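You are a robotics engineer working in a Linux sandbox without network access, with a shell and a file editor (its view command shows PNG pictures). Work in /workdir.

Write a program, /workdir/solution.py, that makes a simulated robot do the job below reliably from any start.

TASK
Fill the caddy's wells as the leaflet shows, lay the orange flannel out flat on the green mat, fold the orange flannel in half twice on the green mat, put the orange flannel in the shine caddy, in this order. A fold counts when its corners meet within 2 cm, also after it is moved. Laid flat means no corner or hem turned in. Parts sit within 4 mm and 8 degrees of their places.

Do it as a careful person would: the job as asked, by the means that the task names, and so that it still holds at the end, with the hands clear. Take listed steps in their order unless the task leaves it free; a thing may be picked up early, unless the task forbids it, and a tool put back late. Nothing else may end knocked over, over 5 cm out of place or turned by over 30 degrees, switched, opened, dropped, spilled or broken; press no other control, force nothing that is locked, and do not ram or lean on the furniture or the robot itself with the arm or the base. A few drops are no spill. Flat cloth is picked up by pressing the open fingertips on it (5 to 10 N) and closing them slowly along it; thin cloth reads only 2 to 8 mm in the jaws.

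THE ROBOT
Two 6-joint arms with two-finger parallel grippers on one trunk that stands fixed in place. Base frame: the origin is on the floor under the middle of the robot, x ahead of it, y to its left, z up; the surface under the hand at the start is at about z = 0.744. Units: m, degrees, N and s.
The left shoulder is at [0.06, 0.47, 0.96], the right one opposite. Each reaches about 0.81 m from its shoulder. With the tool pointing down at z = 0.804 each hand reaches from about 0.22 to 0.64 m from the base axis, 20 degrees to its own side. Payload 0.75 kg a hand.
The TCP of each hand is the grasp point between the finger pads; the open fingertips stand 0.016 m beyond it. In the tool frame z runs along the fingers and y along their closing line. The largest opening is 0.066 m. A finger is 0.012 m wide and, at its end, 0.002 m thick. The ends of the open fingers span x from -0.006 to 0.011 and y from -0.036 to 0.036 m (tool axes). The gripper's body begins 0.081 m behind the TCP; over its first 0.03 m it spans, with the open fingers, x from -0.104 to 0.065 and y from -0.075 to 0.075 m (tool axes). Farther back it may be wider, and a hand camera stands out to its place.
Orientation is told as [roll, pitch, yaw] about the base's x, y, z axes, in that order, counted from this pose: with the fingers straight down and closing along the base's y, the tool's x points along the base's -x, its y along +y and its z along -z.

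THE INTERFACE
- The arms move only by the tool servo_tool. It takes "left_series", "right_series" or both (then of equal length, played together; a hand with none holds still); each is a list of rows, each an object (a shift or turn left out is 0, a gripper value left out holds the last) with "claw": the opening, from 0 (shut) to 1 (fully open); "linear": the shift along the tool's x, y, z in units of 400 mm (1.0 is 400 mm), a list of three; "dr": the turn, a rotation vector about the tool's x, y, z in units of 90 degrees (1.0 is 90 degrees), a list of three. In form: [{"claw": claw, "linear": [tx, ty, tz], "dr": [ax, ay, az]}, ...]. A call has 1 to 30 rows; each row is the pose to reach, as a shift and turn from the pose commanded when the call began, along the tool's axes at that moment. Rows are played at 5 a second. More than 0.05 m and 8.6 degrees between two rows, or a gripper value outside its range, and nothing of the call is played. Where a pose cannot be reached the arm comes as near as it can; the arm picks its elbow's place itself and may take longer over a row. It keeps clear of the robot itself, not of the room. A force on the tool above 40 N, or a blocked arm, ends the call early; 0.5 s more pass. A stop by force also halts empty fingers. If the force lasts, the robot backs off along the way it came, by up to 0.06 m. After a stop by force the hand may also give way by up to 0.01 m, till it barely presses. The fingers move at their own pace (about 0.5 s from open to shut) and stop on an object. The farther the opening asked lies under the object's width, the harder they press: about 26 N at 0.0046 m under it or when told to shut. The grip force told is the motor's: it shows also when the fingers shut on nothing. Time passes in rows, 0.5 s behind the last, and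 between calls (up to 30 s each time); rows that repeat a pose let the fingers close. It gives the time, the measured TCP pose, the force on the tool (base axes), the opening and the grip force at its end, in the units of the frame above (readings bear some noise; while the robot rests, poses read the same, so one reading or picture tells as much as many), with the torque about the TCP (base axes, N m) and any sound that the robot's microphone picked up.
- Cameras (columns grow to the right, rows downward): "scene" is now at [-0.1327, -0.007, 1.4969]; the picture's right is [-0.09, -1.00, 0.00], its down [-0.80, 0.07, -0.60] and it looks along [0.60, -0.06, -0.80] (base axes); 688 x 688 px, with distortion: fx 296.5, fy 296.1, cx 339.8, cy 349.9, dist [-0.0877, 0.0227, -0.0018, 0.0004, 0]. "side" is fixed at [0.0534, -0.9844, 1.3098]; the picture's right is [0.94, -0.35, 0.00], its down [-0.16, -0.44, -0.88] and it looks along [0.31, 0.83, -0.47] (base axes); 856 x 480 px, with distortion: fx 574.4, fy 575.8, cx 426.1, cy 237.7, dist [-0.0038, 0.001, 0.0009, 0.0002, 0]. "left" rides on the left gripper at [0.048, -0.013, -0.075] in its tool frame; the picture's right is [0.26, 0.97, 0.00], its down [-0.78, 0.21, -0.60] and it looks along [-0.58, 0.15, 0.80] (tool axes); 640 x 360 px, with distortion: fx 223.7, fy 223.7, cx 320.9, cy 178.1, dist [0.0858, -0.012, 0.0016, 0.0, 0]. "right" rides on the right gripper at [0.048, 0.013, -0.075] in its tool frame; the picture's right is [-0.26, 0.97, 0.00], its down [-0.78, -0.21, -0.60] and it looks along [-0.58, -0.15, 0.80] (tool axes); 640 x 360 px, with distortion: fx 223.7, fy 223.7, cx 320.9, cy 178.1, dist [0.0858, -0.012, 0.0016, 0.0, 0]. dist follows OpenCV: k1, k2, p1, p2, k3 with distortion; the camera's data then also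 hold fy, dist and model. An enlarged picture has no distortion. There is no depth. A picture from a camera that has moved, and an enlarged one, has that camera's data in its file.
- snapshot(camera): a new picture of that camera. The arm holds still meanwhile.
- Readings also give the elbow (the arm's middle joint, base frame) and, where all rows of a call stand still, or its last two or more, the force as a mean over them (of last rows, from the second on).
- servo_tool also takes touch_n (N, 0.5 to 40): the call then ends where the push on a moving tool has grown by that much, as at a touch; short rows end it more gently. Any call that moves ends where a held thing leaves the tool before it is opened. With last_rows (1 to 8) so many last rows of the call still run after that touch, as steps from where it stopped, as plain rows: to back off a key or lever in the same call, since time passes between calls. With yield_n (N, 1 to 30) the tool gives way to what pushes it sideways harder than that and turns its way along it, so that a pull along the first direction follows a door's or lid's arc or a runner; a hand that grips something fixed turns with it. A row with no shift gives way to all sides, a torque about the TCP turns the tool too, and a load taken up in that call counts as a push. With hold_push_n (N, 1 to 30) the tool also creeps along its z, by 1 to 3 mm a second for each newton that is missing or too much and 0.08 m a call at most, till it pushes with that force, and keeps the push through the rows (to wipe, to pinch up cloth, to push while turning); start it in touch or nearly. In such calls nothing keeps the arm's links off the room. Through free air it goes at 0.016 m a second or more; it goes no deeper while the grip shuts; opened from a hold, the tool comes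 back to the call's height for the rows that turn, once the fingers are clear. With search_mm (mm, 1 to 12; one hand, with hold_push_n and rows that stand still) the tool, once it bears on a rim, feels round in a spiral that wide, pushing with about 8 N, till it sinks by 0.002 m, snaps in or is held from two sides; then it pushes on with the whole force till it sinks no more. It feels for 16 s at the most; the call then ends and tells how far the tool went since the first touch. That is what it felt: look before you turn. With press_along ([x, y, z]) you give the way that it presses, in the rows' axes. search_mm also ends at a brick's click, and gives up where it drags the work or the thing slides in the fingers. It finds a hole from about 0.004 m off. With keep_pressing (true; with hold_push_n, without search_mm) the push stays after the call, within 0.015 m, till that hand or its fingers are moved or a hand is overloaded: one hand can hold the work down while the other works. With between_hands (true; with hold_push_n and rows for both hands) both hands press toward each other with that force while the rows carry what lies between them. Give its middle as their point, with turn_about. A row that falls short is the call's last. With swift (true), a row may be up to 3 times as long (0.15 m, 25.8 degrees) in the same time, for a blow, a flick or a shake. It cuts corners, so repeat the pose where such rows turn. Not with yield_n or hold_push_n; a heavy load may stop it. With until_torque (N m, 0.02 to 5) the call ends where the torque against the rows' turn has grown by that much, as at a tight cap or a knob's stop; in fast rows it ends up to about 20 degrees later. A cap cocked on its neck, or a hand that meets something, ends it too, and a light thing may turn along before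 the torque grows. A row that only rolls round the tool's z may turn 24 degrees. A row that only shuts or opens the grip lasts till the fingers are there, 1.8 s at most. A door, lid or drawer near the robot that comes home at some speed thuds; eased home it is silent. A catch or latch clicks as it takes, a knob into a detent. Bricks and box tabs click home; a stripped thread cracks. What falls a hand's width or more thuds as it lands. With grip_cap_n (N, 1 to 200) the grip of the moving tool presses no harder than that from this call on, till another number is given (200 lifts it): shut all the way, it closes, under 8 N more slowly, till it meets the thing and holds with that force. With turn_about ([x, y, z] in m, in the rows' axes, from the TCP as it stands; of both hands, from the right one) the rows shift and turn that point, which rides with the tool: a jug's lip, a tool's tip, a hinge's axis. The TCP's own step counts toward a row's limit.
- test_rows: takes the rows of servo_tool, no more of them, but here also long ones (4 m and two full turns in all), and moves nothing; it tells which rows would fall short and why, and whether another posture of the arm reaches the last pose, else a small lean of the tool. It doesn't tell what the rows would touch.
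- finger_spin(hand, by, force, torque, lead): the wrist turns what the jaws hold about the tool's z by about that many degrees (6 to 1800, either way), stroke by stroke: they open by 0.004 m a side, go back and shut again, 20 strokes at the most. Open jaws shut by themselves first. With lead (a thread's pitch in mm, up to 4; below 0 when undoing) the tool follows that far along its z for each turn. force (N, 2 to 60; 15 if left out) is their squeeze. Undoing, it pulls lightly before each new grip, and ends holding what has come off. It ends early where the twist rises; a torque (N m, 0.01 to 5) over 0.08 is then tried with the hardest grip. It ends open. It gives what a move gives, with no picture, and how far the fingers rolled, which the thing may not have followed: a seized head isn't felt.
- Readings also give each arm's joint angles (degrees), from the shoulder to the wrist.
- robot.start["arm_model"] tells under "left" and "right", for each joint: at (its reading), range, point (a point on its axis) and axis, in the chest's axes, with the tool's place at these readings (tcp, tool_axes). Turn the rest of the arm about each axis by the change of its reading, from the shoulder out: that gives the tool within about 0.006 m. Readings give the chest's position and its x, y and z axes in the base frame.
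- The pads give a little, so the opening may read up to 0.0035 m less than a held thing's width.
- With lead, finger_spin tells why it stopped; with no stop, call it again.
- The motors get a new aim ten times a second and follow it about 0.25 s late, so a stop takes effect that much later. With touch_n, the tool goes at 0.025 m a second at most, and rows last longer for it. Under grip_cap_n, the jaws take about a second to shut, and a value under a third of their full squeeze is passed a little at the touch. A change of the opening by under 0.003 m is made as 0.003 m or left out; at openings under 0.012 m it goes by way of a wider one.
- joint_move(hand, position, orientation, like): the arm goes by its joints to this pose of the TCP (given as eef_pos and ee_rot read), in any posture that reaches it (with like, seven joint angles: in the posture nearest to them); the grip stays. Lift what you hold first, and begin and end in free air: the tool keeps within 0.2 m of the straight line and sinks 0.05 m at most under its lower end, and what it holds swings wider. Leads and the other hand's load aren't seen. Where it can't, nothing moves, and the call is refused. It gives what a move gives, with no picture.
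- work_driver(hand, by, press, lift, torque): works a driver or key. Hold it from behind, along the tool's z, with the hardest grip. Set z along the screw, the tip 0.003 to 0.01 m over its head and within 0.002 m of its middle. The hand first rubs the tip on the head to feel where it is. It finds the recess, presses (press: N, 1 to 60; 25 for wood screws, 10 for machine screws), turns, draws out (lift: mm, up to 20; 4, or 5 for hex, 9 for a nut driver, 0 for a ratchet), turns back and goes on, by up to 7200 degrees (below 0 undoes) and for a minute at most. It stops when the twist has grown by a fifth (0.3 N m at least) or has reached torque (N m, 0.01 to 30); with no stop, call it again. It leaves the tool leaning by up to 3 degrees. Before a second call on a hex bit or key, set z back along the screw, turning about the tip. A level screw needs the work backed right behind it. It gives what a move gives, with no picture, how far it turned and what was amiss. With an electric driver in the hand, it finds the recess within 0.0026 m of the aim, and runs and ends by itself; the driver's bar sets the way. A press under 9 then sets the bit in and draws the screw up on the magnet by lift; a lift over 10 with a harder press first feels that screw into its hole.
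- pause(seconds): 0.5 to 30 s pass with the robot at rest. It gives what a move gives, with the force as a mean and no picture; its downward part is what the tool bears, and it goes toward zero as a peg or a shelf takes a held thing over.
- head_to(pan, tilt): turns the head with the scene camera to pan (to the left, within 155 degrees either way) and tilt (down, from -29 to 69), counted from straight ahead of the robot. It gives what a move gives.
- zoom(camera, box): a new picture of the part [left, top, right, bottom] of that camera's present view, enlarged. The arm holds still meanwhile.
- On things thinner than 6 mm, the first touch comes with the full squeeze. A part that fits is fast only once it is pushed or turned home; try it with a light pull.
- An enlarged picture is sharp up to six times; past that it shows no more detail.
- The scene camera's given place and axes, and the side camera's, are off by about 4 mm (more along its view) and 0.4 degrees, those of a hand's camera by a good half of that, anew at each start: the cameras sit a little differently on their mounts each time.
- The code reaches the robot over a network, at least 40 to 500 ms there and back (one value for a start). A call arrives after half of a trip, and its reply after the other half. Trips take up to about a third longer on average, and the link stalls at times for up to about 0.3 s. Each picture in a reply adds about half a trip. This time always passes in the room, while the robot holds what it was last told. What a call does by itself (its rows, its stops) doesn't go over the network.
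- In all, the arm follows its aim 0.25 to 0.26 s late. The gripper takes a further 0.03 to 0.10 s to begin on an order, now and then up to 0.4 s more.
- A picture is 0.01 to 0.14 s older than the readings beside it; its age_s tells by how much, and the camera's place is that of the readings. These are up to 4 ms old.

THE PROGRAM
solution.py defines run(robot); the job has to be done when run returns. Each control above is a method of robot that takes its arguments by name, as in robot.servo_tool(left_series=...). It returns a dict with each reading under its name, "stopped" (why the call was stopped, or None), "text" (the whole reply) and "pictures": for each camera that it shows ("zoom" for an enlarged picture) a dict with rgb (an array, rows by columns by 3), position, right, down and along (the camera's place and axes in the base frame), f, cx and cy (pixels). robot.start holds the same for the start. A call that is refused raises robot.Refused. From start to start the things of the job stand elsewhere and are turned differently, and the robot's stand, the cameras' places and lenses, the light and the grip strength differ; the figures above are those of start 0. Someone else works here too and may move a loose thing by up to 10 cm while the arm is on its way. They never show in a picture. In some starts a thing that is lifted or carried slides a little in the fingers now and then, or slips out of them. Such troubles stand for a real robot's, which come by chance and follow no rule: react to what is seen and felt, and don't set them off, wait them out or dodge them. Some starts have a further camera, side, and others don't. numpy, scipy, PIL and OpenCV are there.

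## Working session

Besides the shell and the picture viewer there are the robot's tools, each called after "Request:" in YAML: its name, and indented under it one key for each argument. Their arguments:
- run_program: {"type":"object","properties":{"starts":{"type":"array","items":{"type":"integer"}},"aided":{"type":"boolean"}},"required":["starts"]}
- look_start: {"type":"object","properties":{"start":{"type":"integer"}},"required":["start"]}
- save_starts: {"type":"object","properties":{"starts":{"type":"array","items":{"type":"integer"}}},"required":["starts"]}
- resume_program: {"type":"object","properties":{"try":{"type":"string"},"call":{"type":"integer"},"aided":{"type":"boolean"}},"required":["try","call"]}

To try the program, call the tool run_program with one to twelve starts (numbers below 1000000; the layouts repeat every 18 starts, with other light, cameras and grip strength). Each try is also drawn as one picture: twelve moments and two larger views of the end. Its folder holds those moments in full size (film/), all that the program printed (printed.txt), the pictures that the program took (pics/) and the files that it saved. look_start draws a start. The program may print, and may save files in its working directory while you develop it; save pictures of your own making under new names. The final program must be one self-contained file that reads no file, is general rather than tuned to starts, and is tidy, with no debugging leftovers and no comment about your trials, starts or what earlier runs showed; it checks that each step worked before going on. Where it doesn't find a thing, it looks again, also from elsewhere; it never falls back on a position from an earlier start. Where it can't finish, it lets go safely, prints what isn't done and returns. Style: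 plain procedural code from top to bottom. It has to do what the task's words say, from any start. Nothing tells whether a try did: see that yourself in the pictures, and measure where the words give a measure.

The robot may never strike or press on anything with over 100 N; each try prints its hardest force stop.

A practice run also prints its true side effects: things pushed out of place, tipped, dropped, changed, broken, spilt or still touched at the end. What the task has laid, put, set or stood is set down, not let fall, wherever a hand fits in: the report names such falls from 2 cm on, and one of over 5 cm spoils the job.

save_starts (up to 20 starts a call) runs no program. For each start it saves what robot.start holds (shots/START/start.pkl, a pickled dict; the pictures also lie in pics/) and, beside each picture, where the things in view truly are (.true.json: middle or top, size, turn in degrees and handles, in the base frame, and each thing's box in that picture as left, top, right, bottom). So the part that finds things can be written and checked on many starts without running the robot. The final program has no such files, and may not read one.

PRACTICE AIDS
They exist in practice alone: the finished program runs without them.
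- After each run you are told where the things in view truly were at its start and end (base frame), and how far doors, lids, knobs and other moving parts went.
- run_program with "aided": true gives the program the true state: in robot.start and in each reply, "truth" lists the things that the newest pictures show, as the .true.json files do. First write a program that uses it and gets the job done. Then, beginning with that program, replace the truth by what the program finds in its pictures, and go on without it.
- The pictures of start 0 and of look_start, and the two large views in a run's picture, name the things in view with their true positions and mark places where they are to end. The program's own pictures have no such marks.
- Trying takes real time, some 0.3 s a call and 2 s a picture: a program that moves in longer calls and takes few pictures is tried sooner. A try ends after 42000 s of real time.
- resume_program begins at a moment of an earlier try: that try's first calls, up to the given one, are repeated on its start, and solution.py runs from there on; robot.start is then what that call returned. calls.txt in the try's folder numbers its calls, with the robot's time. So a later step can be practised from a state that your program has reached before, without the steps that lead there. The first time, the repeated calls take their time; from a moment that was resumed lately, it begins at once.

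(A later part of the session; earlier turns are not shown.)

```bash
cd /workdir && cat dev/60_fold.py dev/70_stow.py dev/80_job.py dev/dbg.py dev/e55.py dev/build.sh
```

```text
# ---------------------------------------------------------------- folding

# The way of the hands over the fold: reach beyond it and height, as shares of the cloth's length from there to the jaws.
FOLD_PATH = np.array([(-0.69, 0.55), (-0.32, 0.81), (0.05, 0.85), (0.42, 0.67), (0.69, 0.39), (0.88, 0.2), (1.0, 0.13)])


def fold_marks(flannel, spots):
    """The points of the middle stripe over which the hands, holding the near hem at spots, pass to the far hem's ends."""
    near, far = flannel["box"][1:3], flannel["box"][::3]
    left, right = near + 0.28 * (far - near)
    depths = stripe_depths(flannel, left, right, 2)
    middle, across, _ = line_of(*np.linspace(left, right, 5)[1::2] + depths[:, None] * np.cross(UP, level(right - left)))
    ends = np.array([spots[hand][0] for hand in HANDS]) + (far - near).mean(0)
    return middle + np.outer((ends - middle) @ heading(across), heading(across))


def far_hem(flannel, yaw):
    """The frame at the middle of the far hem, and its length."""
    right, left, _ = near_hem(flannel, yaw + math.pi)
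    middle, across, length = line_of(left, right)
    return np.r_[middle[:2], across - math.pi / 2], length


def draw_taut(flannel, hold):
    """Pulls the flannel toward the robot by the held hem. Gives the frame of its far hem before and after."""
    before, length = far_hem(flannel, flannel["frame"][2])
    yaw, room = state["mat"][2], MAT_HALF - length / 2
    start = np.r_[line_of(held_point("left"), held_point("right"))[0][:2], yaw]
    end = np.r_[min(0.275, state["mat"][0] - 0.087), np.clip(before[1], state["mat"][1] - room, state["mat"][1] + room), yaw]
    carry_hem(end, [(0.0, 0.022)], hold, 0.01)
    settle(HANDS, 0.002, 1)
    guess = np.r_[from_frame(end, [FLANNEL - HEM, 0.0, 0.0])[:2], yaw]
    region = corners_of(guess, (0.06, length / 2 + 0.04), CLOTH_Z)
    drawn = map_flannel(scene_zoom(corners_of(guess, (0.1, length / 2 + 0.04), CLOTH_Z)), region.min(0) - [0.06, 0, 0], region.max(0))
    VIEWS[-1][1]["tag"] = "look taut"; cloth("taut")
    after, shown = (guess, 0.0) if drawn is None else far_hem(drawn, yaw)
    log("TAUT before", before, "after", after, "guess", guess, "length %.0f %.0f" % (1000 * length, 1000 * shown))
    if abs(shown - length) > 0.012:  # the hands hide a corner
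        after[1] = (before[1] + guess[1]) / 2
    return before, after


def fold(flannel, gaps, pitch, roll, aside):
    """Both hands pinch the near hem, these gaps from its ends, and carry it onto the far one.

    Each goes as far beyond the middle stripe as it truly holds the cloth before it, and so far aside to the right."""
    spots = near_spots(flannel, gaps)
    poses, hold = hem_grips(spots, pitch, roll=roll), (line_of(spots["left"][0], spots["right"][0])[2], pitch)
    if poses is None:
        raise Trouble("the flannel's hem is out of reach")
    if pinch_hem(poses, spots):
        before, after = draw_taut(flannel, hold)
        marks = from_frame(after, to_frame(before, fold_marks(flannel, spots)))
        way = np.cross(level(marks[0] - marks[1]), UP)
        lengths = np.clip([(mark - tips_of(hand)) @ way - 0.003 for hand, mark in zip(HANDS, marks)], 0.08, 0.125)
        middle, across, _ = line_of(*marks + lengths[:, None] * way)
        line = np.r_[(middle - lengths.mean() * heading(across - math.pi / 2) - aside * heading(across))[:2], across - math.pi / 2]
        log("FOLD LINE", line, "lengths", np.round(1000 * lengths))
        carry_hem(line, lengths.mean() * FOLD_PATH, hold, 0.015)
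        settle(HANDS, 0.0015, 2)
        peek(HANDS, "laid")
        let_go(HANDS)


def first_fold(flannel):
    """The top layer goes a little aside, which leaves it room inside the second fold."""
    fold(flannel, (0.012, 0.012), FACE_TO_FACE, 0.0, 0.007)


def second_fold(flannel):
    """The left hand keeps so near the closed edge that it stands on both layers, whichever of them is the wider."""
    fold(flannel, (flannel["sides"][2] - 0.113, 0.014), BACK_TO_BACK, 3.5, 0.0)


def top_corner(flannel, number, height):
    """Where a corner of the top layer belongs, at a height over the mat, as its stripes tell."""
    before, corner, after = (flannel["box"][(number + k) % 4] for k in (-1, 0, 1))
    ways = level(after - corner), level(before - corner)
    depths = np.r_[stripe_depths(flannel, corner + 0.115 * ways[1], corner + 0.025 * ways[1], 1),
                   stripe_depths(flannel, corner + 0.025 * ways[0], corner + 0.115 * ways[0], 1)]
    point = corner + (depths - FIRST_STRIPE + 0.003) @ ways
    return point + height * (state["lens"]["position"] - point) / (state["lens"]["position"] - point)[2]


def iron_top(flannel, pitch, height):
    iron_hem(top_corner(flannel, 0, height), top_corner(flannel, 3, height), pitch)


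def is_doubled(flannel):
    """Whether the flannel lies folded once. The upper layer's stripe shows where its hem lies."""
    depths = stripe_depths(flannel, *flannel["box"][1:3])
    log("DOUBLED", depths)
    return (flannel["gaps"].max() < 0.025 and np.abs(flannel["sides"][::2] - FLANNEL - 0.005).max() < 0.018
            and np.abs(flannel["sides"][1::2] - FLANNEL / 2 - 0.01).max() < 0.02
            and np.abs(depths - FLANNEL / 2 + FIRST_STRIPE).max() < 0.018)


def on_mat(point, half):
    """The place nearest to a point where a cloth, this long and wide from its middle, lies on the mat."""
    room = MAT_HALF - np.r_[half, 0.0]
    return from_frame(state["mat"], np.clip(to_frame(state["mat"], point), 0.012 - room, room - 0.003))[:2]


def turn_strip(flannel):
    """Presses both hands on the doubled flannel and turns it, so that its closed edge lies on the right."""
    end = np.r_[on_mat([0.425, 0.0, 0.0], (FLANNEL / 2, FLANNEL / 4)), state["mat"][2] + math.pi / 2 + 0.06]
    path = [side_by_side({hand: (from_frame(frame, [-0.01, 0.1 * SIDE[hand], MAT_Z + 0.004]), frame[2],
                                 8 * outward(hand, np.r_[frame[:2], 0.0])) for hand in HANDS})
            for frame in np.linspace(flannel["frame"], end, 9)]
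    approach(path[0])
    go(path[0], 0.03 * UP, step=0.02, jaws=0.0)
    press(path[0], 4.0)
    follow({hand: [poses[hand] for poses in path[1:]] for hand in HANDS}, step=0.008)
    rise(HANDS, 0.06 * UP)


def is_quartered(flannel):
    return flannel["gaps"].max() < 0.018 and np.abs(flannel["sides"] - FLANNEL / 2 - 0.005).max() < 0.02


def turn_packet(flannel):
    """Presses both fingertips on the twice folded flannel, draws it near and turns its open corner toward the robot."""
    start, end = flannel["box"].mean(0), np.r_[on_mat([0.38, -0.08, 0.0], (0.095, 0.095)), CLOTH_Z]
    facing = bearing(outward("right", start)) - 0.25
    path = [pressing("right", start + math.sin(angle) * (end - start), facing + angle) for angle in np.linspace(0, math.pi / 2, 9)]
    if None in path:
        raise Trouble("the folded flannel is out of reach")
    approach({"right": path[0]})
    go({"right": path[0]}, 0.03 * UP, step=0.02, jaws=FULL_OPENING)
    press({"right": path[0]}, 4.0)
    follow({"right": path[1:]}, step=0.008)
    rise(["right"], 0.06 * UP)


def closed_corner(flannel):
    """The number of the corner where both folds meet. It lies far right, and to the right once it has been drawn."""
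    return np.argmax(flannel["box"] @ heading(-1.17))


def press_corners(flannel):
    """Pats down the place where the four corners of the twice folded flannel meet, and looks at it again."""
    corner = flannel["box"][closed_corner(flannel) - 2]
    pat(corner + 0.018 * level(flannel["box"].mean(0) - corner))
    park(HANDS)
    return seen("look patted")[0]


# ---------------------------------------------------------------- putting the flannel in the caddy

TRAY_MIDDLE = np.array([0.04, 0.0, 0.0])  # in the caddy's frame
TRAY_HALF = np.array([0.0975, 0.115])
# The way of the closed corner over the tray's left wall: left of the tray's middle, height over its floor, and turn.
STOW_PATH = ((0.2, 0.023, -0.2), (0.15, 0.05, -0.4), (0.08, 0.05, -0.6), (0.0, 0.05, -0.6), (-0.05, 0.03, -0.6),
             (-0.07, 0.008, -0.6))


def stow(flannel):
    """The right hand pinches the closed corner, which keeps the layers together, and draws the flannel into the tray."""
    find_caddy([])
    corner = flannel["box"][closed_corner(flannel)]
    inward = level(flannel["box"].mean(0) - corner)
    pose = pressing("right", corner + 0.017 * inward, bearing(np.cross(inward, UP)), 0, 3.0 * inward)
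    if pose is None:
        raise Trouble("the folded flannel is out of reach")
    approach({"right": pose})
    if not pinch({"right": pose}, {"right": 0.023 * inward}, 0.05, 9.0, 0.012 * UP):
        return
    log("THICK %.4f" % thickness("right")); cloth("up")
    start = to_frame(state["caddy"], held_point("right")) - TRAY_MIDDLE
    stages = [stage for stage in STOW_PATH[:-1] if stage[0] < start[1]] + [STOW_PATH[-1]]
    follow({"right": [carrying("right", from_frame(state["caddy"], TRAY_MIDDLE + [0.016, left, TRAY_Z + height]),
                               state["caddy"][2] + math.pi / 4 + angle) for left, height, angle in stages]}, step=0.012)
    cloth("laid")
    set_jaws({"right": 0.03}, 4)
    go(goals(["right"]), 0.09 * UP, step=0.015)


def is_stowed(flannel):
    inside = np.abs(to_frame(state["caddy"], flannel["box"]) - TRAY_MIDDLE)[:, :2] < TRAY_HALF + (0.025, 0.008)
    return is_quartered(flannel) and inside.all()


# ---------------------------------------------------------------- the job

def carry_out(step, flannel, as_before, as_wanted):
    """Repeats a step while the flannel still lies as before. Gives its map once it lies as wanted, else None."""
    for _ in range(4):
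        step(flannel)
        release()
        flannel = seen("look " + step.__name__)[0]
        if as_wanted(flannel):
            return flannel
        if not as_before(flannel):
            break
    return None


def fold_and_put_away(undone):
    """Lays the flannel flat, folds it twice and puts it in the caddy. Where a step spoils it, all begins again."""
    for _ in range(STYLE["tries"]):
        undone[:] = STEPS[1:]
        flannel = lay_flat()
        undone[:] = STEPS[2:]
        flannel = carry_out(first_fold, flannel, is_flat, is_doubled)
        flannel = flannel and carry_out(second_fold, flannel, is_doubled, is_quartered)
        if flannel:
            undone[:] = STEPS[3:]
            flannel = carry_out(stow, press_corners(flannel), is_quartered, is_stowed)
            if flannel and is_stowed(press_corners(flannel)):
                undone.clear()
                return
    raise Trouble("the folds did not hold")


STEPS = ("fill the caddy's wells", "lay the flannel flat on the mat", "fold it twice", "put it in the caddy")


import pickle, time, copy, base64, zlib
CALLS = []
VIEWS = []
MARKS = {}
BASE = [0]
_command = command
def command(name, **arguments):
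    try:
        reply = _command(name, **arguments)
    except state["robot"].Refused as e:
        log("REFUSED", name, str(e)[:200]); raise
    if reply.get("truth"):
        state.setdefault("truth", {}).update({t["name"]: t for t in reply["truth"]})
    CALLS.append((name, arguments, {k: v for k, v in reply.items() if k not in ("pictures",)}))
    if reply.get("stopped"): log("STOPPED", name, str(reply["stopped"])[:150])
    for m in re.findall(r"\w+ hand out of reach.*", reply.get("text", "")): log("SHORT", m[:5], m[55:160])
    return reply
def _keep(f):
    def g(*a, **k):
        v = f(*a, **k); VIEWS.append((len(CALLS), dict({k: x for k, x in v.items() if k != "rgb"}, truth=dict(state.get("truth", {}))))); return v
    return g
hand_view, scene_zoom, scene_view = _keep(hand_view), _keep(scene_zoom), _keep(scene_view)
def log(*a):
    with np.printoptions(precision=4, suppress=True, linewidth=250), open("log.txt", "a") as f:
        print(BASE[0] + len(CALLS), "t%.0f" % state["readings"]["clock"], *a, file=f)
def thing(name):
    return state.get("truth", {}).get(name) or [t for t in state["robot"].start["truth"] if t["name"] == name][0]
def show(hand, tag=""):
    p, R = hand_pose(hand); g, G = state["goal"][hand]; r = state["readings"]
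    log(tag, hand, p, "miss", np.round((p - g) * 1000, 1), np.round(np.degrees(turn_between(G, R)), 1), "F", r[hand + "_wrist_force"], "w", r[hand + "_grip_width"], r[hand + "_finger_force"])
def _plain():
    s = {k: v for k, v in state.items() if k not in ("robot", "lens", "readings")}
    s["lens"] = dict({k: v for k, v in state["lens"].items() if k not in ("rgb", "colours")}, shape=state["lens"]["rgb"].shape)
    s["readings"] = {k: v for k, v in state["readings"].items() if k not in ("pictures", "text", "truth")}
    return copy.deepcopy(s)
def mark(name):
    MARKS[name] = (BASE[0] + len(CALLS), _plain()); log("MARK", name); dump()
def restore(robot):
    ms = pickle.loads(zlib.decompress(base64.b64decode(SAVED)))
    n, s = min(ms if isinstance(ms, list) else [ms], key=lambda m: abs(m[1]["readings"]["clock"] - robot.start["clock"]) + np.abs(np.subtract(m[1]["readings"]["left_eef_pos"], robot.start["left_eef_pos"])).sum() * 1000)
    BASE[0] = n; state["push"] = {h: 0.0 for h in HANDS}; state["astray"] = set(); state.update(s); state["robot"] = robot
    state["lens"]["rgb"] = np.zeros(state["lens"]["shape"], np.uint8)
    log("RESTORED", robot.start.get("clock"))
def dump():
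    pickle.dump((CALLS, VIEWS, _plain()), open("log.pkl", "wb")); pickle.dump(MARKS, open("marks.pkl", "wb"))
def guarded(f):
    def run(robot):
        try:
            f(robot)
        except Exception:
            import traceback
            log(traceback.format_exc()); print(traceback.format_exc().splitlines()[-1][-80:])
        dump()
    return run
def prepare(robot):
    begin(robot)
    key = tuple(round(float(v), 2) for v in (state["lens"]["f"], state["lens"]["cx"]))
    known = [v for k, v in pickle.loads(zlib.decompress(base64.b64decode(CACHE))).items() if k[-2:] == key]
    park(HANDS)
    if known:
        state.update(known[0])
        for hand in HANDS: state["goal"][hand] = hand_pose(hand)
        log("cached calibration")
    else:
        survey()
        for hand in HANDS:
            calibrate(hand); park([hand])
        mark("calibrated")
def cloth(tag=""):
    t = thing("orange flannel"); c = np.array(t["own_corners"])
    log("CLOTH", tag, t["lies_open"], t["own_corners"], "top", t["top_z"], "sides", np.linalg.norm(c - np.roll(c, 1, 0), axis=1))
    return c + np.r_[state["mat"][:2] - thing("green mat")["top"][:2], 0]
def cloth_now():
    return np.array(thing("orange flannel")["own_corners"])
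def look(tag, centre=None, r=0.22):
    m = state["mat"] if centre is None else centre
    scene_zoom(corners_of([m[0], m[1], 0], (r, r), MAT_Z if centre is None else centre[2]))
    return cloth(tag)
STYLE = {"rounds": 12, "tries": 1, "jaws": 0.05, "grip": 0.075, "bias": 0.004}
PEEK = set()
def pairs(c): return np.round(1000 * np.sort([np.linalg.norm(a - b) for i, a in enumerate(c) for b in c[:i]]))
def seen(tag):
    f = look_at_flannel(); VIEWS[-1][1]["tag"] = tag
    c = cloth("%s A %.3f S %s G %s N %.0f %s" % (tag, f["area"] / FLANNEL ** 2, np.round(f["sides"] * 1000), np.round(f["gaps"] * 1000), 1000 * near_hem(f, state["mat"][2])[2], state["why"]))
    mark(tag + "." * sum(k.rstrip(".") == tag for k in MARKS))
    if "fold" in tag or "carried" in tag or "missed" in tag: log("PAIRS", pairs(c))
    return f, c
def peek(hands, tag):
    for hand in hands:
        if tag in ("push", "shut", "up", "laid", "opened", "swept"):
            r = state["readings"]; g = state["goal"][hand]
            log("  ", tag, hand, tips_of(hand), "miss", np.round((hand_pose(hand)[0] - g[0]) * 1000, 1), "lean %.0f" % math.degrees(math.acos(min(-g[1][2, 2], 1))), "Fz", r[hand + "_wrist_force"][2], "w", r[hand + "_grip_width"], r[hand + "_finger_force"])
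        if tag in PEEK and tag not in ("hang", "laid", "opened"): hand_view(hand, None if tag == "top" else (140, 30, 500, 270)); VIEWS[-1][1]["tag"] = "s " + tag + " " + hand
    if tag in ("down", "opened") and "both" in PEEK:
        state["lens"] = state["lens"]; scene_zoom(corners_of([0.38, 0, 0], (0.01, 0.01), MAT_Z)); cloth(tag)
    if tag in PEEK and tag in ("hang", "laid", "opened"):
        m = np.mean([tips_of(h) for h in hands], 0); m[2] = (m[2] + MAT_Z) / 2
        scene_zoom(corners_of([m[0], m[1], 0], (0.2 if tag == "hang" else 0.12,) * 2, m[2])); VIEWS[-1][1]["tag"] = "look " + tag; cloth(tag)

def after(tag):
    release()
    return seen("look " + tag)[0]

def folds(f):
    PEEK.update(["laid"])
    for _ in range(3):
        first_fold(f)
        f = after("first_fold")
        if f["area"] < 0.8 * FLANNEL ** 2: break
    iron_top(f, FACE_TO_FACE, 0.003)
    f = after("ironed fold")
    is_doubled(f)
    turn_strip(f)
    f = after("drawn fold")
    for _ in range(3):
        second_fold(f)
        f = after("second_fold")
        if f["area"] < 0.42 * FLANNEL ** 2: break
    iron_top(f, BACK_TO_BACK, 0.007)
    f = after("crimped fold")
    turn_packet(f)
    f = after("turned fold")
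    for _ in range(2):
        stow(f)
        f = after("stow")
        if np.abs(to_frame(state["caddy"], f["middle"]) - TRAY_MIDDLE)[1] < 0.1: break
    log("STOWED", is_stowed(f))

@guarded
def run(robot):
    if "SAVED" in globals():
        restore(robot)
    else:
        prepare(robot)
        fill_wells()
        park(HANDS)
    STYLE["rounds"] = 7
    folds(lay_flat())
#!/bin/bash
# build.sh exp.py -> dev build with logging; build.sh -> final
cd /workdir
if [ -n "$1" ]; then cat dev/[1-8][0-9]_*.py dev/dbg.py "$@" > solution.py; else cat dev/[1-9][0-9]_*.py > solution.py; fi
python3 -m py_compile solution.py && wc -l solution.py; date
```

```bash
cd /workdir && cat dev/10_core.py
```

```text
"""Fills the shine caddy, lays the flannel flat, folds it twice and puts it in the caddy."""
import itertools
import math
import re

import cv2
import numpy as np
from scipy.ndimage import gaussian_filter1d, maximum_filter1d
from scipy.optimize import least_squares
from scipy.spatial.transform import Rotation

# ---------------------------------------------------------------- the robot

HANDS = ("left", "right")
SIDE = {"left": 1.0, "right": -1.0}
SHOULDER = {hand: np.array([0.06, 0.47 * SIDE[hand], 0.96]) for hand in HANDS}
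UPPER_ARM, FOREARM, WRIST_TO_TCP = 0.3058, 0.300, 0.1997
TIP = 0.016  # the fingertips beyond the TCP
FULL_OPENING = 0.066
JOINT_LOW = np.radians([-170, -85, 14, -150, 12, -165])
JOINT_HIGH = np.radians([170, 79.5, 160, 150, 120, 165])
JOINT_FRICTION = np.array([0.0031, 0.0139, 0.0120, 0.0032, 0.0041, 0.0071])  # rad of command lost to friction
JOINT_SOFTNESS = np.array([0.0, 0.029, 0.030, 0.045, 0.045, 0.056])  # rad of sag per unit of gravity load
JOINT_STIFFNESS = np.array([50.0, 300.0, 250.0, 12.0, 42.0, 12.0])  # N m for each rad
FINGERTIP = np.array([0.003, 0.0, TIP])  # midway between the ends of the fingers, in tool axes
PLATFORM_X, PLATFORM_Z = 0.18, 0.83  # front edge and top of the robot's stand
UP = np.array([0.0, 0.0, 1.0])
FINGERS_DOWN = np.diag([-1.0, 1.0, -1.0])

# What the program knows: the robot, its last readings, its calibration and the places of things.
state = {}


class Trouble(Exception):
    """A step could not be done."""


# ---------------------------------------------------------------- geometry

def unit(v):
    return v / max(np.linalg.norm(v), 1e-12)


def turn(vector):
    return Rotation.from_rotvec(vector).as_matrix()


def turn_between(start, end):
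    """The rotation vector, in base axes, that takes one set of axes to another."""
    return Rotation.from_matrix(end @ start.T).as_rotvec()


def at_height(point, z):
    return np.array([point[0], point[1], z])


def heading(angle):
    return np.array([math.cos(angle), math.sin(angle), 0.0])


def bearing(vector):
    return math.atan2(vector[1], vector[0])


def wrapped(angle, period=2 * math.pi):
    return (angle + period / 2) % period - period / 2


def from_frame(frame, points):
    """Base coordinates of points given in a level frame (x, y, yaw)."""
    return np.asarray(points, float) @ turn(UP * frame[2]).T + [frame[0], frame[1], 0.0]


def to_frame(frame, points):
    return (np.asarray(points, float) - [frame[0], frame[1], 0.0]) @ turn(UP * frame[2])


# ---------------------------------------------------------------- kinematics

def joints_of(hand, position, axes):
    """The six joint angles that give a TCP pose, with the elbow up."""
    reach = position - WRIST_TO_TCP * axes[:, 2] - SHOULDER[hand]
    out, length = unit(at_height(reach, 0.0)), np.linalg.norm(reach)
    across = np.array([-out[1], out[0], 0.0])
    cosine = (UPPER_ARM ** 2 + length ** 2 - FOREARM ** 2) / (2 * UPPER_ARM * length)
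    rise = math.atan2(reach[2], reach @ out) + math.acos(min(cosine, 1.0))
    forearm = unit(reach - UPPER_ARM * (math.cos(rise) * out + math.sin(rise) * UP))
    hinge = unit(np.cross(forearm, axes[:, 2]))
    return np.array([
        bearing(out), math.pi / 2 - rise, rise - math.atan2(forearm[2], forearm @ out),
        math.atan2(np.cross(across, hinge) @ forearm, across @ hinge),
        math.acos(np.clip(forearm @ axes[:, 2], -1, 1)),
        math.atan2(np.cross(hinge, axes[:, 1]) @ axes[:, 2], hinge @ axes[:, 1])])


def arm_shape(hand, q):
    """Elbow, wrist, wrist hinge axis and tool axes for six joint angles."""
    out = heading(q[0])
    across = np.array([-out[1], out[0], 0.0])
    elbow = SHOULDER[hand] + UPPER_ARM * (math.sin(q[1]) * out + math.cos(q[1]) * UP)
    forearm = math.sin(q[1] + q[2]) * out + math.cos(q[1] + q[2]) * UP
    hinge = math.cos(q[3]) * across + math.sin(q[3]) * np.cross(forearm, across)
    z = math.cos(q[4]) * forearm + math.sin(q[4]) * np.cross(hinge, forearm)
    y = math.cos(q[5]) * hinge + math.sin(q[5]) * np.cross(z, hinge)
    return elbow, elbow + FOREARM * forearm, hinge, np.array([np.cross(y, z), y, z]).T


def pose_of(hand, q):
    _, wrist, _, axes = arm_shape(hand, q)
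    return wrist + WRIST_TO_TCP * axes[:, 2], axes


def gravity_load(hand, q):
    """The pull of the arm's weight on each joint, as a lever length."""
    elbow, wrist, hinge, axes = arm_shape(hand, q)
    tcp = wrist + WRIST_TO_TCP * axes[:, 2]
    out, shoulder = heading(q[0]), SHOULDER[hand]
    hand_moment = np.cross(tcp - wrist - 0.04 * axes[:, 0], -UP)
    return np.array([0.0, (elbow + tcp - 2 * shoulder) @ out, (0.7 * wrist + 0.3 * tcp - elbow) @ out,
                     hand_moment @ unit(wrist - elbow), hand_moment @ hinge, hand_moment @ axes[:, 2]])


def joint_error(hand, q, errors):
    """How far the joints truly stand beyond their readings."""
    load = gravity_load(hand, q)
    return errors[:6] + errors[6:12] * load + errors[12:18] * np.tanh(load / 0.01)


def true_pose(hand, q, errors):
    position, axes = pose_of(hand, q + joint_error(hand, q, errors))
    return position + errors[18:21] + axes @ errors[21:24], axes


def readings_for(hand, position, axes):
    """The joint readings at which the tool truly has this pose."""
    errors = state["errors"][hand]
    q = joints_of(hand, position - errors[18:21] - axes @ errors[21:24], axes)
    return q - joint_error(hand, q - errors[:6], errors)


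def within_reach(hand, position, axes):
    q = readings_for(hand, position, axes)
    return bool(np.all(q > JOINT_LOW) and np.all(q < JOINT_HIGH))


def tool_axes(facing, lean=np.zeros(3)):
    """Fingers down with the camera looking along a bearing, then the tips swung toward lean (rad)."""
    return turn(np.cross(lean, UP)) @ turn(UP * facing) @ FINGERS_DOWN


def attitude(axes):
    """The facing and the lean of these tool axes."""
    lean = math.acos(min(-axes[2, 2], 1.0)) * unit(at_height(axes[:, 2], 0.0))
    return bearing(turn(np.cross(UP, lean)) @ -axes[:, 0]), lean


def outward(hand, position):
    return unit(at_height(position - SHOULDER[hand], 0.0))


# ---------------------------------------------------------------- moving

def command(name, **arguments):
    reply = getattr(state["robot"], name)(**arguments)
    if "left_eef_pos" in reply:
        state["readings"] = reply
    return reply


def read_pose(hand):
    readings = state["readings"]
    axes = Rotation.from_euler("xyz", readings[hand + "_ee_rot"], degrees=True).as_matrix() @ FINGERS_DOWN
    return np.array(readings[hand + "_eef_pos"]), axes


def read_joints(hand):
    return joints_of(hand, *read_pose(hand))


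def hand_pose(hand):
    """Where the tool truly is."""
    return true_pose(hand, read_joints(hand), state["errors"][hand])


def opening(hand):
    return state["readings"][hand + "_grip_width"]


def give(hand, q):
    """How far each joint gives way for each newton that pushes the fingertips up."""
    heights = [(position + axes @ FINGERTIP)[2] for position, axes in (pose_of(hand, q + step) for step in 1e-5 * np.eye(7, 6))]
    return (np.array(heights[:6]) - heights[6]) / 1e-5 / JOINT_STIFFNESS


def motor_aim(hand, q, going):
    """The pose to command so that the soft joints, going this way, come to rest at readings q."""
    aim = q - JOINT_SOFTNESS * gravity_load(hand, q) + JOINT_FRICTION * going + state["trim"][hand]
    return pose_of(hand, aim - state["push"][hand] * give(hand, q) if state["push"][hand] else aim)


def play(aims, claws=None, **options):
    """Plays lists of commanded poses, for one hand or both, in one call."""
    series = {}
    for hand, poses in aims.items():
        origin, frame = state["aim"][hand]
        rows = [{"linear": (frame.T @ (position - origin) / 0.4).tolist(),
                 "dr": (frame.T @ turn_between(frame, axes) / (math.pi / 2)).tolist()} for position, axes in poses]
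        for row, claw in zip(rows, (claws or {}).get(hand, [])):
            row["claw"] = float(np.clip(claw, 0.0, 1.0))
        series[hand + "_series"] = rows
    reply = command("servo_tool", **series, **options)
    short = re.search(r"hand out of reach.*?row (\d+)", reply["text"])
    for hand, poses in aims.items():
        state["aim"][hand] = poses[int(short[1]) - 1 if short else -1]
        if reply["stopped"]:
            take_stock(hand)
        elif short:
            state["goal"][hand] = hand_pose(hand)
            state["astray"].add(hand)
    return dict(reply, stopped=reply["stopped"] or short)


def take_stock(hand):
    """Takes the pose that the readings tell as the goal, after a call that ended at a place of its own."""
    state["goal"][hand] = hand_pose(hand)
    state["going"][hand], state["push"][hand] = np.zeros(6), 0.0
    state["aim"][hand] = motor_aim(hand, read_joints(hand), 0.0)
    state["astray"].add(hand)


def blend(hand, start, end, share, swing):
    """A pose between two others: on the straight line, or swinging round the shoulder.

    The wrist rolls the way that its range allows, which is not always the shorter one."""
    first, last = start[0] - SHOULDER[hand], end[0] - SHOULDER[hand]
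    angle = wrapped(bearing(last) - bearing(first))
    (facing, lean), (end_facing, end_lean) = attitude(start[1]), attitude(end[1])
    roll = wrapped(end_facing - bearing(last)) - wrapped(facing - bearing(first))
    swung, whole = turn(UP * angle * share * swing), turn(-UP * angle * swing)
    return (SHOULDER[hand] + swung @ (first + share * (whole @ last - first)),
            tool_axes(facing + share * (angle + roll), swung @ (lean + share * (whole @ end_lean - lean))))


def follow(paths, step=0.03, swing=False, jaws=None, widths=None, **options):
    """Takes the hands together through lists of true poses, at most step metres a row.

    With jaws, their opening changes evenly to that width on the way; widths gives an opening for each row."""
    aims = {hand: [] for hand in paths}
    for leg in range(len(next(iter(paths.values())))):
        ends = {hand: (state["goal"][hand], path[leg]) for hand, path in paths.items()}
        count = 1
        for hand, (start, end) in ends.items():
            middle = blend(hand, start, end, 0.5, swing)
            for a, b in ((start, middle), (middle, end)):
                count = max(count, math.ceil(2 * np.linalg.norm(b[0] - a[0]) / step - 1e-6),
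                            math.ceil(2 * np.linalg.norm(turn_between(a[1], b[1])) / 0.11))
        for hand, (start, end) in ends.items():
            last = readings_for(hand, *start)
            for row in range(1, count + 1):
                q = readings_for(hand, *blend(hand, start, end, row / count, swing))
                state["going"][hand] = np.clip(state["going"][hand] + (q - last) / 0.002, -1, 1)
                aims[hand].append(motor_aim(hand, q, state["going"][hand]))
                last = q
            state["goal"][hand] = end
    aims = short_rows(aims)
    rows = len(next(iter(aims.values())))
    claws = {} if jaws is None else {hand: claw_ramp(hand, jaws, rows) for hand in aims}
    if widths is not None:
        claws = {hand: np.r_[widths, [widths[-1]] * rows][:rows] / FULL_OPENING for hand in aims}
    for first in range(0, rows, 30):
        reply = play({hand: poses[first:first + 30] for hand, poses in aims.items()},
                     {hand: ramp[first:first + 30] for hand, ramp in claws.items()}, **options)
        if reply["stopped"]:
            break
    return reply


def claw_ramp(hand, width, rows):
    return np.linspace(opening(hand), width, rows + 1)[1:] / FULL_OPENING


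def short_rows(aims):
    """Splits the rows that would be too long to be played."""
    split = {hand: [] for hand in aims}
    for row in range(len(next(iter(aims.values())))):
        ends = {hand: (poses[row - 1] if row else state["aim"][hand], poses[row]) for hand, poses in aims.items()}
        count = math.ceil(max(max(np.linalg.norm(b[0] - a[0]) / 0.049, np.linalg.norm(turn_between(a[1], b[1])) / 0.147,
                                  1.0) for a, b in ends.values()))
        for hand, (start, end) in ends.items():
            split[hand] += [blend(hand, start, end, (k + 1) / count, False) for k in range(count)]
    return split


def move(hand, position, axes=None, **options):
    return follow({hand: [(position, state["goal"][hand][1] if axes is None else axes)]}, **options)


def settle(hands, tolerance=0.001, tries=4):
    """Nudges the joints until the hands rest at their goals, within a tolerance or one for each axis."""
    for _ in range(tries):
        aims = {}
        for hand in hands:
            if np.linalg.norm((hand_pose(hand)[0] - state["goal"][hand][0]) / tolerance) > 1:
                wanted = readings_for(hand, *state["goal"][hand])
                miss = wanted - read_joints(hand)
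                miss[np.abs(miss) < 0.0006] = 0.0
                reverse = miss * state["going"][hand] < 0
                state["trim"][hand] = np.clip(state["trim"][hand] + np.where(reverse, 0.5, 1.0) * miss, -0.04, 0.04)
                state["going"][hand] = np.where(miss != 0, np.sign(miss) * np.where(reverse, 0.7, 1.0),
                                                state["going"][hand])
                aims[hand] = [motor_aim(hand, wanted, state["going"][hand])]
        if not aims:
            break
        play(short_rows(aims))


def set_jaws(widths, rows=1, **options):
    """Opens or closes the jaws of some hands to the given widths, over so many rows."""
    claws = {hand: claw_ramp(hand, width, rows) for hand, width in widths.items()}
    return play({hand: [state["aim"][hand]] * rows for hand in widths}, claws, **options)


def reset_aim(hand):
    """Commands the present goal outright, so that the commanded pose is known again. Only in free air."""
    state["trim"][hand] = np.zeros(6)
    position, axes = motor_aim(hand, readings_for(hand, *state["goal"][hand]), state["going"][hand])
    angles = Rotation.from_matrix(axes @ FINGERS_DOWN).as_euler("xyz", degrees=True)
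    try:
        command("joint_move", hand=hand, position=position.tolist(), orientation=angles.tolist(),
                like=state["readings"][hand + "_joint angles"])
        state["aim"][hand] = (position, axes)
        state["astray"].discard(hand)
    except state["robot"].Refused:
        take_stock(hand)


def park(hands):
    """Lifts the hands and swings them aside, out of the scene camera's view of the bench."""
    paths = {}
    for hand in hands:
        position, axes = state["goal"][hand]
        state["trim"][hand] = np.zeros(6)
        out = outward(hand, position)
        span = min((position - SHOULDER[hand]) @ out, 0.4)
        facing = math.radians(35) * SIDE[hand]
        rest = at_height(SHOULDER[hand] + 0.27 * heading(facing), 1.06)
        if np.linalg.norm(position - rest) > 0.08:
            paths[hand] = [(at_height(SHOULDER[hand] + span * out, 1.0), tool_axes(bearing(out))),
                           (rest, tool_axes(facing))]
    if paths:
        follow(paths, step=0.04, swing=True)
    for hand in sorted(state["astray"] & set(hands)):
        reset_aim(hand)


# ---------------------------------------------------------------- cameras

def camera_axes(view):
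    return np.array([view["right"], view["down"], view["along"]]).T


def placed(view, position, axes):
    return dict(view, position=position, right=axes[:, 0], down=axes[:, 1], along=axes[:, 2])


def project(view, points):
    local = (np.asarray(points, float) - view["position"]) @ camera_axes(view)
    depth = np.maximum(local[..., 2], 1e-3)
    x, y = np.clip(local[..., 0] / depth, -2, 2), np.clip(local[..., 1] / depth, -2, 2)
    k1, k2, p1, p2, k3 = view.get("dist", np.zeros(5))
    r2 = x * x + y * y
    scale = 1 + r2 * (k1 + r2 * (k2 + r2 * k3))
    u = x * scale + 2 * p1 * x * y + p2 * (r2 + 2 * x * x)
    v = y * scale + p1 * (r2 + 2 * y * y) + 2 * p2 * x * y
    return np.stack([view["f"] * u + view["cx"], view.get("fy", view["f"]) * v + view["cy"]], -1)


def sight_lines(view, pixels):
    matrix = np.array([[view["f"], 0, view["cx"]], [0, view.get("fy", view["f"]), view["cy"]], [0, 0, 1]])
    flat = cv2.undistortPoints(np.array(pixels, float).reshape(-1, 1, 2), matrix,
                               np.array(view.get("dist", np.zeros(5)), float))[:, 0]
    return np.c_[flat, np.ones(len(flat))] @ camera_axes(view).T


def on_level(view, pixels, z):
    """Where the lines of sight through pixels meet a level plane."""
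    lines = sight_lines(view, pixels)
    return view["position"] + lines * ((z - view["position"][2]) / lines[:, 2])[:, None]


def sample(image, pixels):
    """Values of a picture at pixels; zero outside it."""
    shape = pixels.shape[:-1]
    flat = pixels.reshape(-1, 2).astype(np.float32)
    grid = np.resize(flat, (-(-max(len(flat), 1) // 1024), 1024, 2))
    values = cv2.remap(image, grid, None, cv2.INTER_LINEAR)
    return values.reshape((-1,) + image.shape[2:])[:len(flat)].reshape(shape + image.shape[2:])


def level_grid(low, high, cell, z):
    xs, ys = np.meshgrid(np.arange(low[0], high[0], cell), np.arange(low[1], high[1], cell), indexing="ij")
    return np.stack([xs, ys, np.full_like(xs, z)], -1)


def corrected_scene(view, errors):
    return placed(view, view["position"] + errors[:3], turn(errors[3:6]) @ camera_axes(view))


def scene_view():
    view = command("snapshot", camera="scene")["pictures"]["scene"]
    state["lens"] = view
    return corrected_scene(view, state["scene errors"])


def scene_zoom(points):
    """An enlarged picture from the scene camera that holds these points."""
    pixels = project(corrected_scene(state["lens"], state["scene errors"]), points)
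    size = np.array(state["lens"]["rgb"].shape[1::-1], float)
    half = min(max(np.ptp(pixels, axis=0).max() / 2, size[0] / 12), size.min() / 2)
    middle = np.clip((pixels.min(0) + pixels.max(0)) / 2, half, size - half)
    view = command("zoom", camera="scene", box=np.r_[middle - half, middle + half].tolist())["pictures"]["zoom"]
    return corrected_scene(view, state["scene errors"])


def corrected_hand(view, errors):
    position, axes = true_pose(view["hand"], view["joints"], errors)
    mount, mount_axes = state["mount"][view["hand"]]
    mount, mount_axes = mount + errors[24:27], turn(errors[27:30]) @ mount_axes
    return dict(placed(view, position + axes @ mount, axes @ mount_axes), mount=(mount, mount_axes),
                tool=(position, axes))


def in_tool_frame(view):
    return placed(view, *view["mount"])


def hand_view(hand, box=None):
    """A picture from a hand's camera, or an enlarged part of it."""
    if box is None:
        view = command("snapshot", camera=hand)["pictures"][hand]
    else:
        view = command("zoom", camera=hand, box=[float(v) for v in box])["pictures"]["zoom"]
    mount, mount_axes = state["mount"][hand]
    axes = Rotation.from_matrix(camera_axes(view) @ mount_axes.T).as_matrix()
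    view = dict(view, hand=hand, opening=opening(hand), joints=joints_of(hand, view["position"] - axes @ mount, axes))
    return corrected_hand(view, state["errors"][hand])


def begin(robot):
    state.update(robot=robot, readings=robot.start, lens=robot.start["pictures"]["scene"], goal={}, going={}, aim={},
                 mount={}, errors={hand: np.zeros(30) for hand in HANDS}, trim={hand: np.zeros(6) for hand in HANDS})
    state["scene errors"], state["push"], state["astray"] = np.zeros(6), {hand: 0.0 for hand in HANDS}, set()
    for hand in HANDS:
        view, (position, axes) = robot.start["pictures"][hand], read_pose(hand)
        state["mount"][hand] = (axes.T @ (view["position"] - position),
                                Rotation.from_matrix(axes.T @ camera_axes(view)).as_matrix())
        take_stock(hand)
        reset_aim(hand)
```

```bash
cd /workdir && cat dev/25_hands.py; cat dev/t82.py dev/peeks.py dev/dry.py; ls runs | tail -14; ls runs/109_start5 runs/109_start5/pics | head -30
```

```text
# ---------------------------------------------------------------- placing the fingertips

# Points that enclose the gripper's body, the housing on its front and the camera on its back, in tool axes.
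HAND_HULL = np.array([[x, y, z] for x in (-0.035, 0.035) for y in (-0.075, 0.075) for z in (-0.075, -0.15)]
                     + [[x, y, z] for x, z in ((-0.104, -0.081), (-0.13, -0.11), (-0.11, -0.15), (0.068, -0.06))
                        for y in (-0.028, 0.028)])


def tips_at(point, axes):
    return point - axes @ FINGERTIP, axes


def tips_of(hand):
    position, axes = hand_pose(hand)
    return position + axes @ FINGERTIP


def shifted(pose, shift):
    return pose[0] + shift, pose[1]


def level(vector):
    return unit(at_height(vector, 0.0))


def other(hand):
    return HANDS[hand == "left"]


def nearer_first(point):
    return sorted(HANDS, key=lambda hand: np.linalg.norm(point - SHOULDER[hand]))


def surface_at(points):
    """The points on the bench, the mat or the caddy under or over these."""
    points = np.array(points, float)
    in_caddy = to_frame(state["caddy"], points)[..., :2]
    on_mat = np.all(np.abs(to_frame(state["mat"], points)[..., :2]) < MAT_HALF + 0.01, -1)
    points[..., 2] = np.where(np.all(np.abs(in_caddy) < CADDY_HALF, -1),
                              np.where(in_caddy[..., 0] < DECK_BACK, DECK_Z, TRAY_Z), np.where(on_mat, MAT_Z, BENCH_Z))
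    return points


def is_free(hand, position, axes, width=0.05):
    """Whether a pose is within reach, with a little to spare, and clear of bench, robot's stand and leaflet."""
    if not within_reach(hand, position + 0.012 * outward(hand, position) - 0.01 * UP, axes):
        return False
    fingers = [[x * (0.008 + 0.3 * rise), y * (width / 2 + 0.004 + 0.55 * rise), TIP - rise]
               for rise in np.arange(0.036, 0.08, 0.006) for x in (1, -1) for y in (1, -1)]
    shape = np.r_[HAND_HULL, fingers]
    aim = motor_aim(hand, readings_for(hand, position, axes), 0.0)
    hull = position + shape @ axes.T
    both = np.r_[hull, aim[0] + shape @ aim[1].T]
    beyond = to_frame(state["mat"], hull)[:, 0] - MAT_HALF - 0.5 * (hull[:, 2] - BENCH_Z)
    return bool(hull[:, 2].min() > MAT_Z + 0.006 and not np.any((both[:, 0] < PLATFORM_X) & (both[:, 2] < PLATFORM_Z + 0.005))
                and not np.any((beyond > 0) & (hull[:, 2] < 1.03) & (hull[:, 1] < state["mat"][1] + 0.13)))


def leaning(hand, point, facing, toward, leans, tilt=np.zeros(3)):
    """The first free pose with the fingertips at a point, among those that lean toward a direction by these degrees."""
    for lean in leans:
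        pose = tips_at(point, tool_axes(facing, np.radians(lean * toward + tilt)))
        if is_free(hand, *pose):
            return pose
    return None


def carrying(hand, point, facing, tilt=np.zeros(3), least=0):
    """A free pose with the fingertips at a point, or as near it as there is one, leaning no more than it must."""
    home = at_height(SHOULDER[hand] + 0.35 * heading(-0.7 * SIDE[hand]), max(point[2], 0.9))
    for share in np.linspace(0, 1, 41):
        place = point + share * (home - point)
        pose = (leaning(hand, place, facing, outward(hand, place), range(least, 75, 2), tilt)
                or leaning(hand, place, facing, -heading(0), range(3, 31, 3), tilt))
        if pose is not None:
            return pose
    raise Trouble("a place is out of reach")


def apart(poses):
    """Whether the two hands are clear of each other in these poses."""
    hulls = [poses[hand][0] + HAND_HULL @ poses[hand][1].T for hand in HANDS]
    ways = np.array([heading(angle) + slope * UP for angle in np.arange(0, 6.3, 0.1) for slope in (-0.4, -0.2, 0, 0.2, 0.4)]).T
    return bool(np.any((hulls[0] @ ways).min(0) > (hulls[1] @ ways).max(0)))


def side_by_side(wanted):
    """Poses of both hands, each for a point, a facing and a tilt. They lean outward till they are clear of each other."""
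    for least in range(0, 50, 6):
        poses = {hand: carrying(hand, *wanted[hand], least) for hand in HANDS}
        if apart(poses):
            break
    return poses


def go(poses, shift=np.zeros(3), **options):
    return follow({hand: [shifted(pose, shift)] for hand, pose in poses.items()}, **options)


def goals(hands):
    return {hand: state["goal"][hand] for hand in hands}


def approach(poses, height=0.07):
    """Brings hands from where they are to a height over their poses, keeping well above the bench."""
    paths = {}
    for hand, pose in poses.items():
        above = shifted(pose, height * UP)
        on_way = blend(hand, state["goal"][hand], above, 0.6, True)
        paths[hand] = [(at_height(on_way[0], max(on_way[0][2], 0.93)), on_way[1]), above]
    follow(paths, step=0.045, swing=True)


def push_down(hands, push):
    """The options of a call in which the hands press straight down."""
    down = np.zeros(3)
    for hand in hands:
        high, low = (pose_of(hand, readings_for(hand, *shifted(state["goal"][hand], z * UP))) for z in (0.0, -0.01))
        down += unit(low[0] - high[0]) @ state["aim"][hand][1]
    return {"hold_push_n": push, "press_along": unit(down).tolist()}


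def pitched(facing, pitch):
    return tool_axes(facing, pitch * heading(facing))


def facing_of(hand):
    return attitude(state["goal"][hand][1])[0]


def held_point(hand):
    position, axes = state["goal"][hand]
    return position + axes @ FINGERTIP
# corners by layer for the two-hand folds: t82.py runs...
import sys,re,ast,numpy as np
f=lambda p:'(%3.0f %3.0f %2.0f)'%tuple(p)
for run in sys.argv[1:]:
    print('==',run); ids=None; hands={}
    for l in open(run+'/log.txt'):
        m=re.match(r'\d+ t\d+ +(laid|swept) (left|right) \[(.*?)\] miss \[(.*?)\] lean (\d+)',l)
        if m: hands[m.group(2)]=(np.array(m.group(3).split(),float)*1000,np.array(m.group(4).split(),float),m.group(5))
        m=re.match(r'(\d+) t\d+ CLOTH (look )?([a-z_]+)(.*?)(\[\[.*?\]\])',l)
        if not m: continue
        c=np.array(ast.literal_eval(m.group(5)))*1000-[0,0,744]; tag=m.group(3)
        if tag=='round':
            o=np.argsort(c[:,0]); near=o[:2][np.argsort(-c[o[:2],1])]; far=o[2:][np.argsort(-c[o[2:],1])]
            ids=[far[1],near[1],near[0],far[0]]; flat=c[ids]; shown=False; continue   # L1 A right, L2 B right, L3 B left, L4 A left
        if ids is None or tag in('free','up','hang'): continue
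        c=c[ids]; d=np.linalg.norm(c[:,None]-c[None],axis=2)
        if not shown: print('     flat far L',f(flat[3]),'R',f(flat[0]),'near L',f(flat[2]),'R',f(flat[1])); shown=True
        extra=' '.join('%s%s miss %s lean %s'%(h[0],np.round(p[:2]).astype(int),np.round(ms).astype(int),le) for h,(p,ms,le) in hands.items()) if tag=='laid' else ''; hands={}
        if d.max()>180: print('%4s %-11s L %s A %s  R %s A %s'%(m.group(1),tag,f(c[2]-np.r_[c[3,:2],0]),f(c[3]),f(c[1]-np.r_[c[0,:2],0]),f(c[0])),extra)
        else: print('%4s %-11s'%(m.group(1),tag),f(c[0]),' '.join(f(p) for p in c[1:]-np.r_[c[0,:2],0]),'max %.0f'%d.max(),extra)
# peeks.py cols width tags(comma) run:from-to ... : montage of tagged views
exec(open('dev/load.py').read())
cols,w,tags=int(sys.argv[1]),int(sys.argv[2]),sys.argv[3].split(','); ims=[]
for a in sys.argv[4:]:
    run,_,rng=a.partition(':'); lo,hi=map(int,rng.split('-')) if rng else (0,1e9)
    calls,views,st=load_run(run)
    for v in views:
        n=int(os.path.basename(v['file']).split('_')[0])
        if lo<=n<=hi and v.get('tag','').startswith(tuple(tags)):
            im=v['rgb']; h=int(w*im.shape[0]/im.shape[1]); im=cv2.resize(im,(w,h),interpolation=cv2.INTER_AREA)
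            cv2.putText(im,'%d:%d %s'%(num(run),n,v.get('tag','')),(2,12),0,.42,(255,255,0),1,cv2.LINE_AA); ims.append(im)
rows=[ims[i:i+cols] for i in range(0,len(ims),cols)]; out=[]
for r in rows:
    h=max(i.shape[0] for i in r); row=np.zeros((h,w*cols,3),np.uint8)
    for j,i in enumerate(r): row[:i.shape[0],j*w:j*w+w]=i
    out.append(row)
saveim('pics/m.png',np.vstack(out))
# kinematic dry run of the cloth steps on all mats
exec(open('/workdir/dev/load.py').read())
exec([l for l in open('/workdir/dev/dbg.py') if l.startswith('STYLE')][0])
def log(*a):
    if a[0]=="IRON": print("two" if a[-1] else "ONE",end=" ")
def peek(*a): pass
def show(*a): pass
def mark(*a): pass
def cloth(*a): pass
def hand_view(*a): pass
def cloth_now(): return np.zeros((4,3))
TRACE=[]; W={h:0.066 for h in HANDS}; CLASH=[]
def play(aims, claws=None, **o):
    for h,p in aims.items():
        for pose in p: TRACE.append((h,joints_of(h,*pose),pose))
        state['aim'][h]=p[-1]
        if claws and h in claws: W[h]=max(claws[h][-1]*FULL_OPENING,0.003)
    CLASH.append(not apart(state['goal']))
    return {'stopped':None}
def hand_pose(h): return state['goal'][h]
def opening(h): return W[h]
def thickness(h): return 0.0036
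def reset_aim(h): pass
def take_stock(h): pass
def covered(p): return 0
def shortfall(*a): return 0.015
def find_caddy(w): pass
_carrying=carrying; SHORT=[]
def carrying(hand, point, *a, **k):
    p=_carrying(hand, point, *a, **k); SHORT.append(np.linalg.norm(p[0]+p[1]@FINGERTIP-point)); return p
def setup(n, seed=0):
    t=truth_of(n); m=t['green mat']['top']; rng=np.random.default_rng(seed)
    state.update(mat=np.array([m[0],m[1],0.0]),caddy=np.array([m[0]-.01,m[1]-.325,0.0]),errors={h:np.r_[rng.normal(0,.03,6)*(seed>0),np.zeros(24)] for h in HANDS},trim={h:np.zeros(6) for h in HANDS},going={h:np.zeros(6) for h in HANDS},goal={},aim={},slant={h:0. for h in HANDS},push={h:0. for h in HANDS},astray=set())
    for h in HANDS:
        W[h]=0.066
        f=math.radians(35)*SIDE[h]; state['goal'][h]=state['aim'][h]=(at_height(SHOULDER[h]+.27*heading(f),1.06),tool_axes(f))
def report(tag):
    out=''
    for h in HANDS:
        q=np.degrees([x[1] for x in TRACE if x[0]==h])
        if len(q): out+=' %s q2<%3.0f q4 %4.0f..%3.0f q5 %3.0f..%3.0f q6 %4.0f..%3.0f j%3.0f x%.3f'%(h[0],q[:,1].max(),q[:,3].min(),q[:,3].max(),q[:,4].min(),q[:,4].max(),q[:,5].min(),q[:,5].max(),np.abs(np.diff(q,axis=0)).max(),min(x[2][0][0] for x in TRACE if x[0]==h))
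    print(tag,out,'short %.0f'%(1000*max(SHORT,default=0)),'clash',sum(CLASH)); TRACE.clear(); SHORT.clear(); CLASH.clear()
def rect(frame,d,w):
    g=level_grid(np.array(frame[:2])-.22,np.array(frame[:2])+.22,CELL,CLOTH_Z); l=np.abs(to_frame(frame,g))
    return describe({'grid':g,'mask':(l[...,0]<d/2)&(l[...,1]<w/2),'stripes':1.0*((np.abs(l[...,0]-d/2+.064)<.002)|(l[...,0]<.002)|(np.abs(l[...,1]-w/2+.064)<.002)),'warmth':l[...,0]*0+1.3})
def scene_zoom(r): return None
state['lens']={'position':np.array([-.13,0,1.5])}
VIEWS=[[0,{}]]
def map_flannel(v,lo,hi): return rect(((lo[0]+hi[0])/2-.03+.06,(lo[1]+hi[1])/2,0),.12,.27) if hi[0]-lo[0]>.19 else None
_pr=pressing; PIT=[]
def pressing(hand,point,facing,pitch=0,*a):
    p=_pr(hand,point,facing,pitch,*a); PIT.append(None if p is None else round(np.degrees(attitude(p[1])[1])@heading(facing))); return p
def quarter():
    x,y,yaw=fold_place(); return rect((x+.0675,y+.0675,yaw),.135,.135)
SEEN=[None]
def seen(tag): return SEEN[0],None
MATS=(0,1,5,14,16)
if __name__=='__main__':
  for name in sys.argv[2:]:
    for n in MATS:
        setup(n,int(sys.argv[1]))
        try:
            if name=='f1': first_fold(rect(work_place(),.27,.27))
            if name=='turn': print(turn_over(rect((.45,.1,.3),.15,.2),np.linspace([.36,.14+lane()[1],CLOTH_Z],[.34,-.1+lane()[1],CLOTH_Z],240)),end=' '); release()
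            if name=='far': print(turn_over(rect((.45,.1,.3),.15,.2),np.linspace([.49,-.1,CLOTH_Z],[.5,.16,CLOTH_Z],260)),end=' '); release()
            if name=='side': print(turn_over(rect((.45,.1,.3),.15,.2),np.linspace([.51,.1,CLOTH_Z],[.3,.03,CLOTH_Z],230)),end=' '); release()
            if name=='side2': print(turn_over(rect((.45,.1,.3),.15,.2),np.linspace([.3,-.03,CLOTH_Z],[.51,0,CLOTH_Z],230)),end=' '); release()
            if name=='draw': print(draw(np.linspace([.46,.38,CLOTH_Z],[.58,.2,CLOTH_Z],220)),end=' '); release()
            if name=='hang': hang_out(rect((.45,.1,.3),.15,.2)); release()
            if name=='slide': print(slide_flannel(dict(square=corners_of(work_place()+[.025,0,0],(.135,.135),CLOTH_Z)[[0,1,2,3]]),work_place()),end=' ')
            if name=='tw': x,y,yaw=work_place(); turn_strip(rect((x+.0675,y,yaw),.135,.27))
            sp=on_mat([0.425, 0.0, 0.0], (FLANNEL / 2, FLANNEL / 4))
            if name=='f2': second_fold(rect((*sp,0),.27,.14))
            xf=min(.52,state['mat'][0]+.155)
            if name=='i1': iron_top(rect((xf-.0675,work_place()[1],0),.135,.27),FACE_TO_FACE,.003)
            if name=='i2': iron_top(rect((xf-.0675,sp[1],0),.135,.135),BACK_TO_BACK,.007)
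            sq=corners_of(work_place()+[.004,-.003,0],(.135,.135),CLOTH_Z); sq=sq[[np.argmax(sq@heading(a)) for a in np.radians([45,135,225,315])]]
            if name=='i0': iron_hem(sq[0],sq[3],FACE_TO_FACE)
            if name=='sp':
                for k in range(4):
                    print(int(iron_spot(sq[k],level(sq.mean(0)-sq[k]))),end=''); m=(sq[k]+sq[(k+1)%4])/2; print(int(iron_spot(m,level(sq.mean(0)-m))),end=' ')
            if name=='tp': turn_packet(rect((sp[0]+.0675,sp[1],0),.135,.135))
            pk=rect((*on_mat([0.38, -0.08, 0.0], (0.095, 0.095)),0),.135,.135)
            if name=='stow': press_corners(pk); stow(pk)
            park(HANDS)
        except Exception as e:
            import traceback; print('ERR',traceback.format_exc()[-300:])
        report('%s %2d %s'%(name,n,PIT[-4:])); PIT.clear()
108_start7
108_start9
109_start1
109_start12
109_start14
109_start20
109_start22
109_start24
109_start3
109_start31
109_start35
109_start5
109_start7
109_start9
runs/109_start5:
calls.txt
film
film.png
log.pkl
log.txt
marks.pkl
pics
printed.txt
solution.py

runs/109_start5/pics:
000_left.json
000_left.png
000_right.json
000_right.png
000_scene.json
000_scene.png
000_side.json
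000_side.png
005_scene.json
005_scene.png
006_zoom.json
006_zoom.png
007_scene.json
007_scene.png
008_zoom.json
008_zoom.png
011_left.json
011_left.png
```

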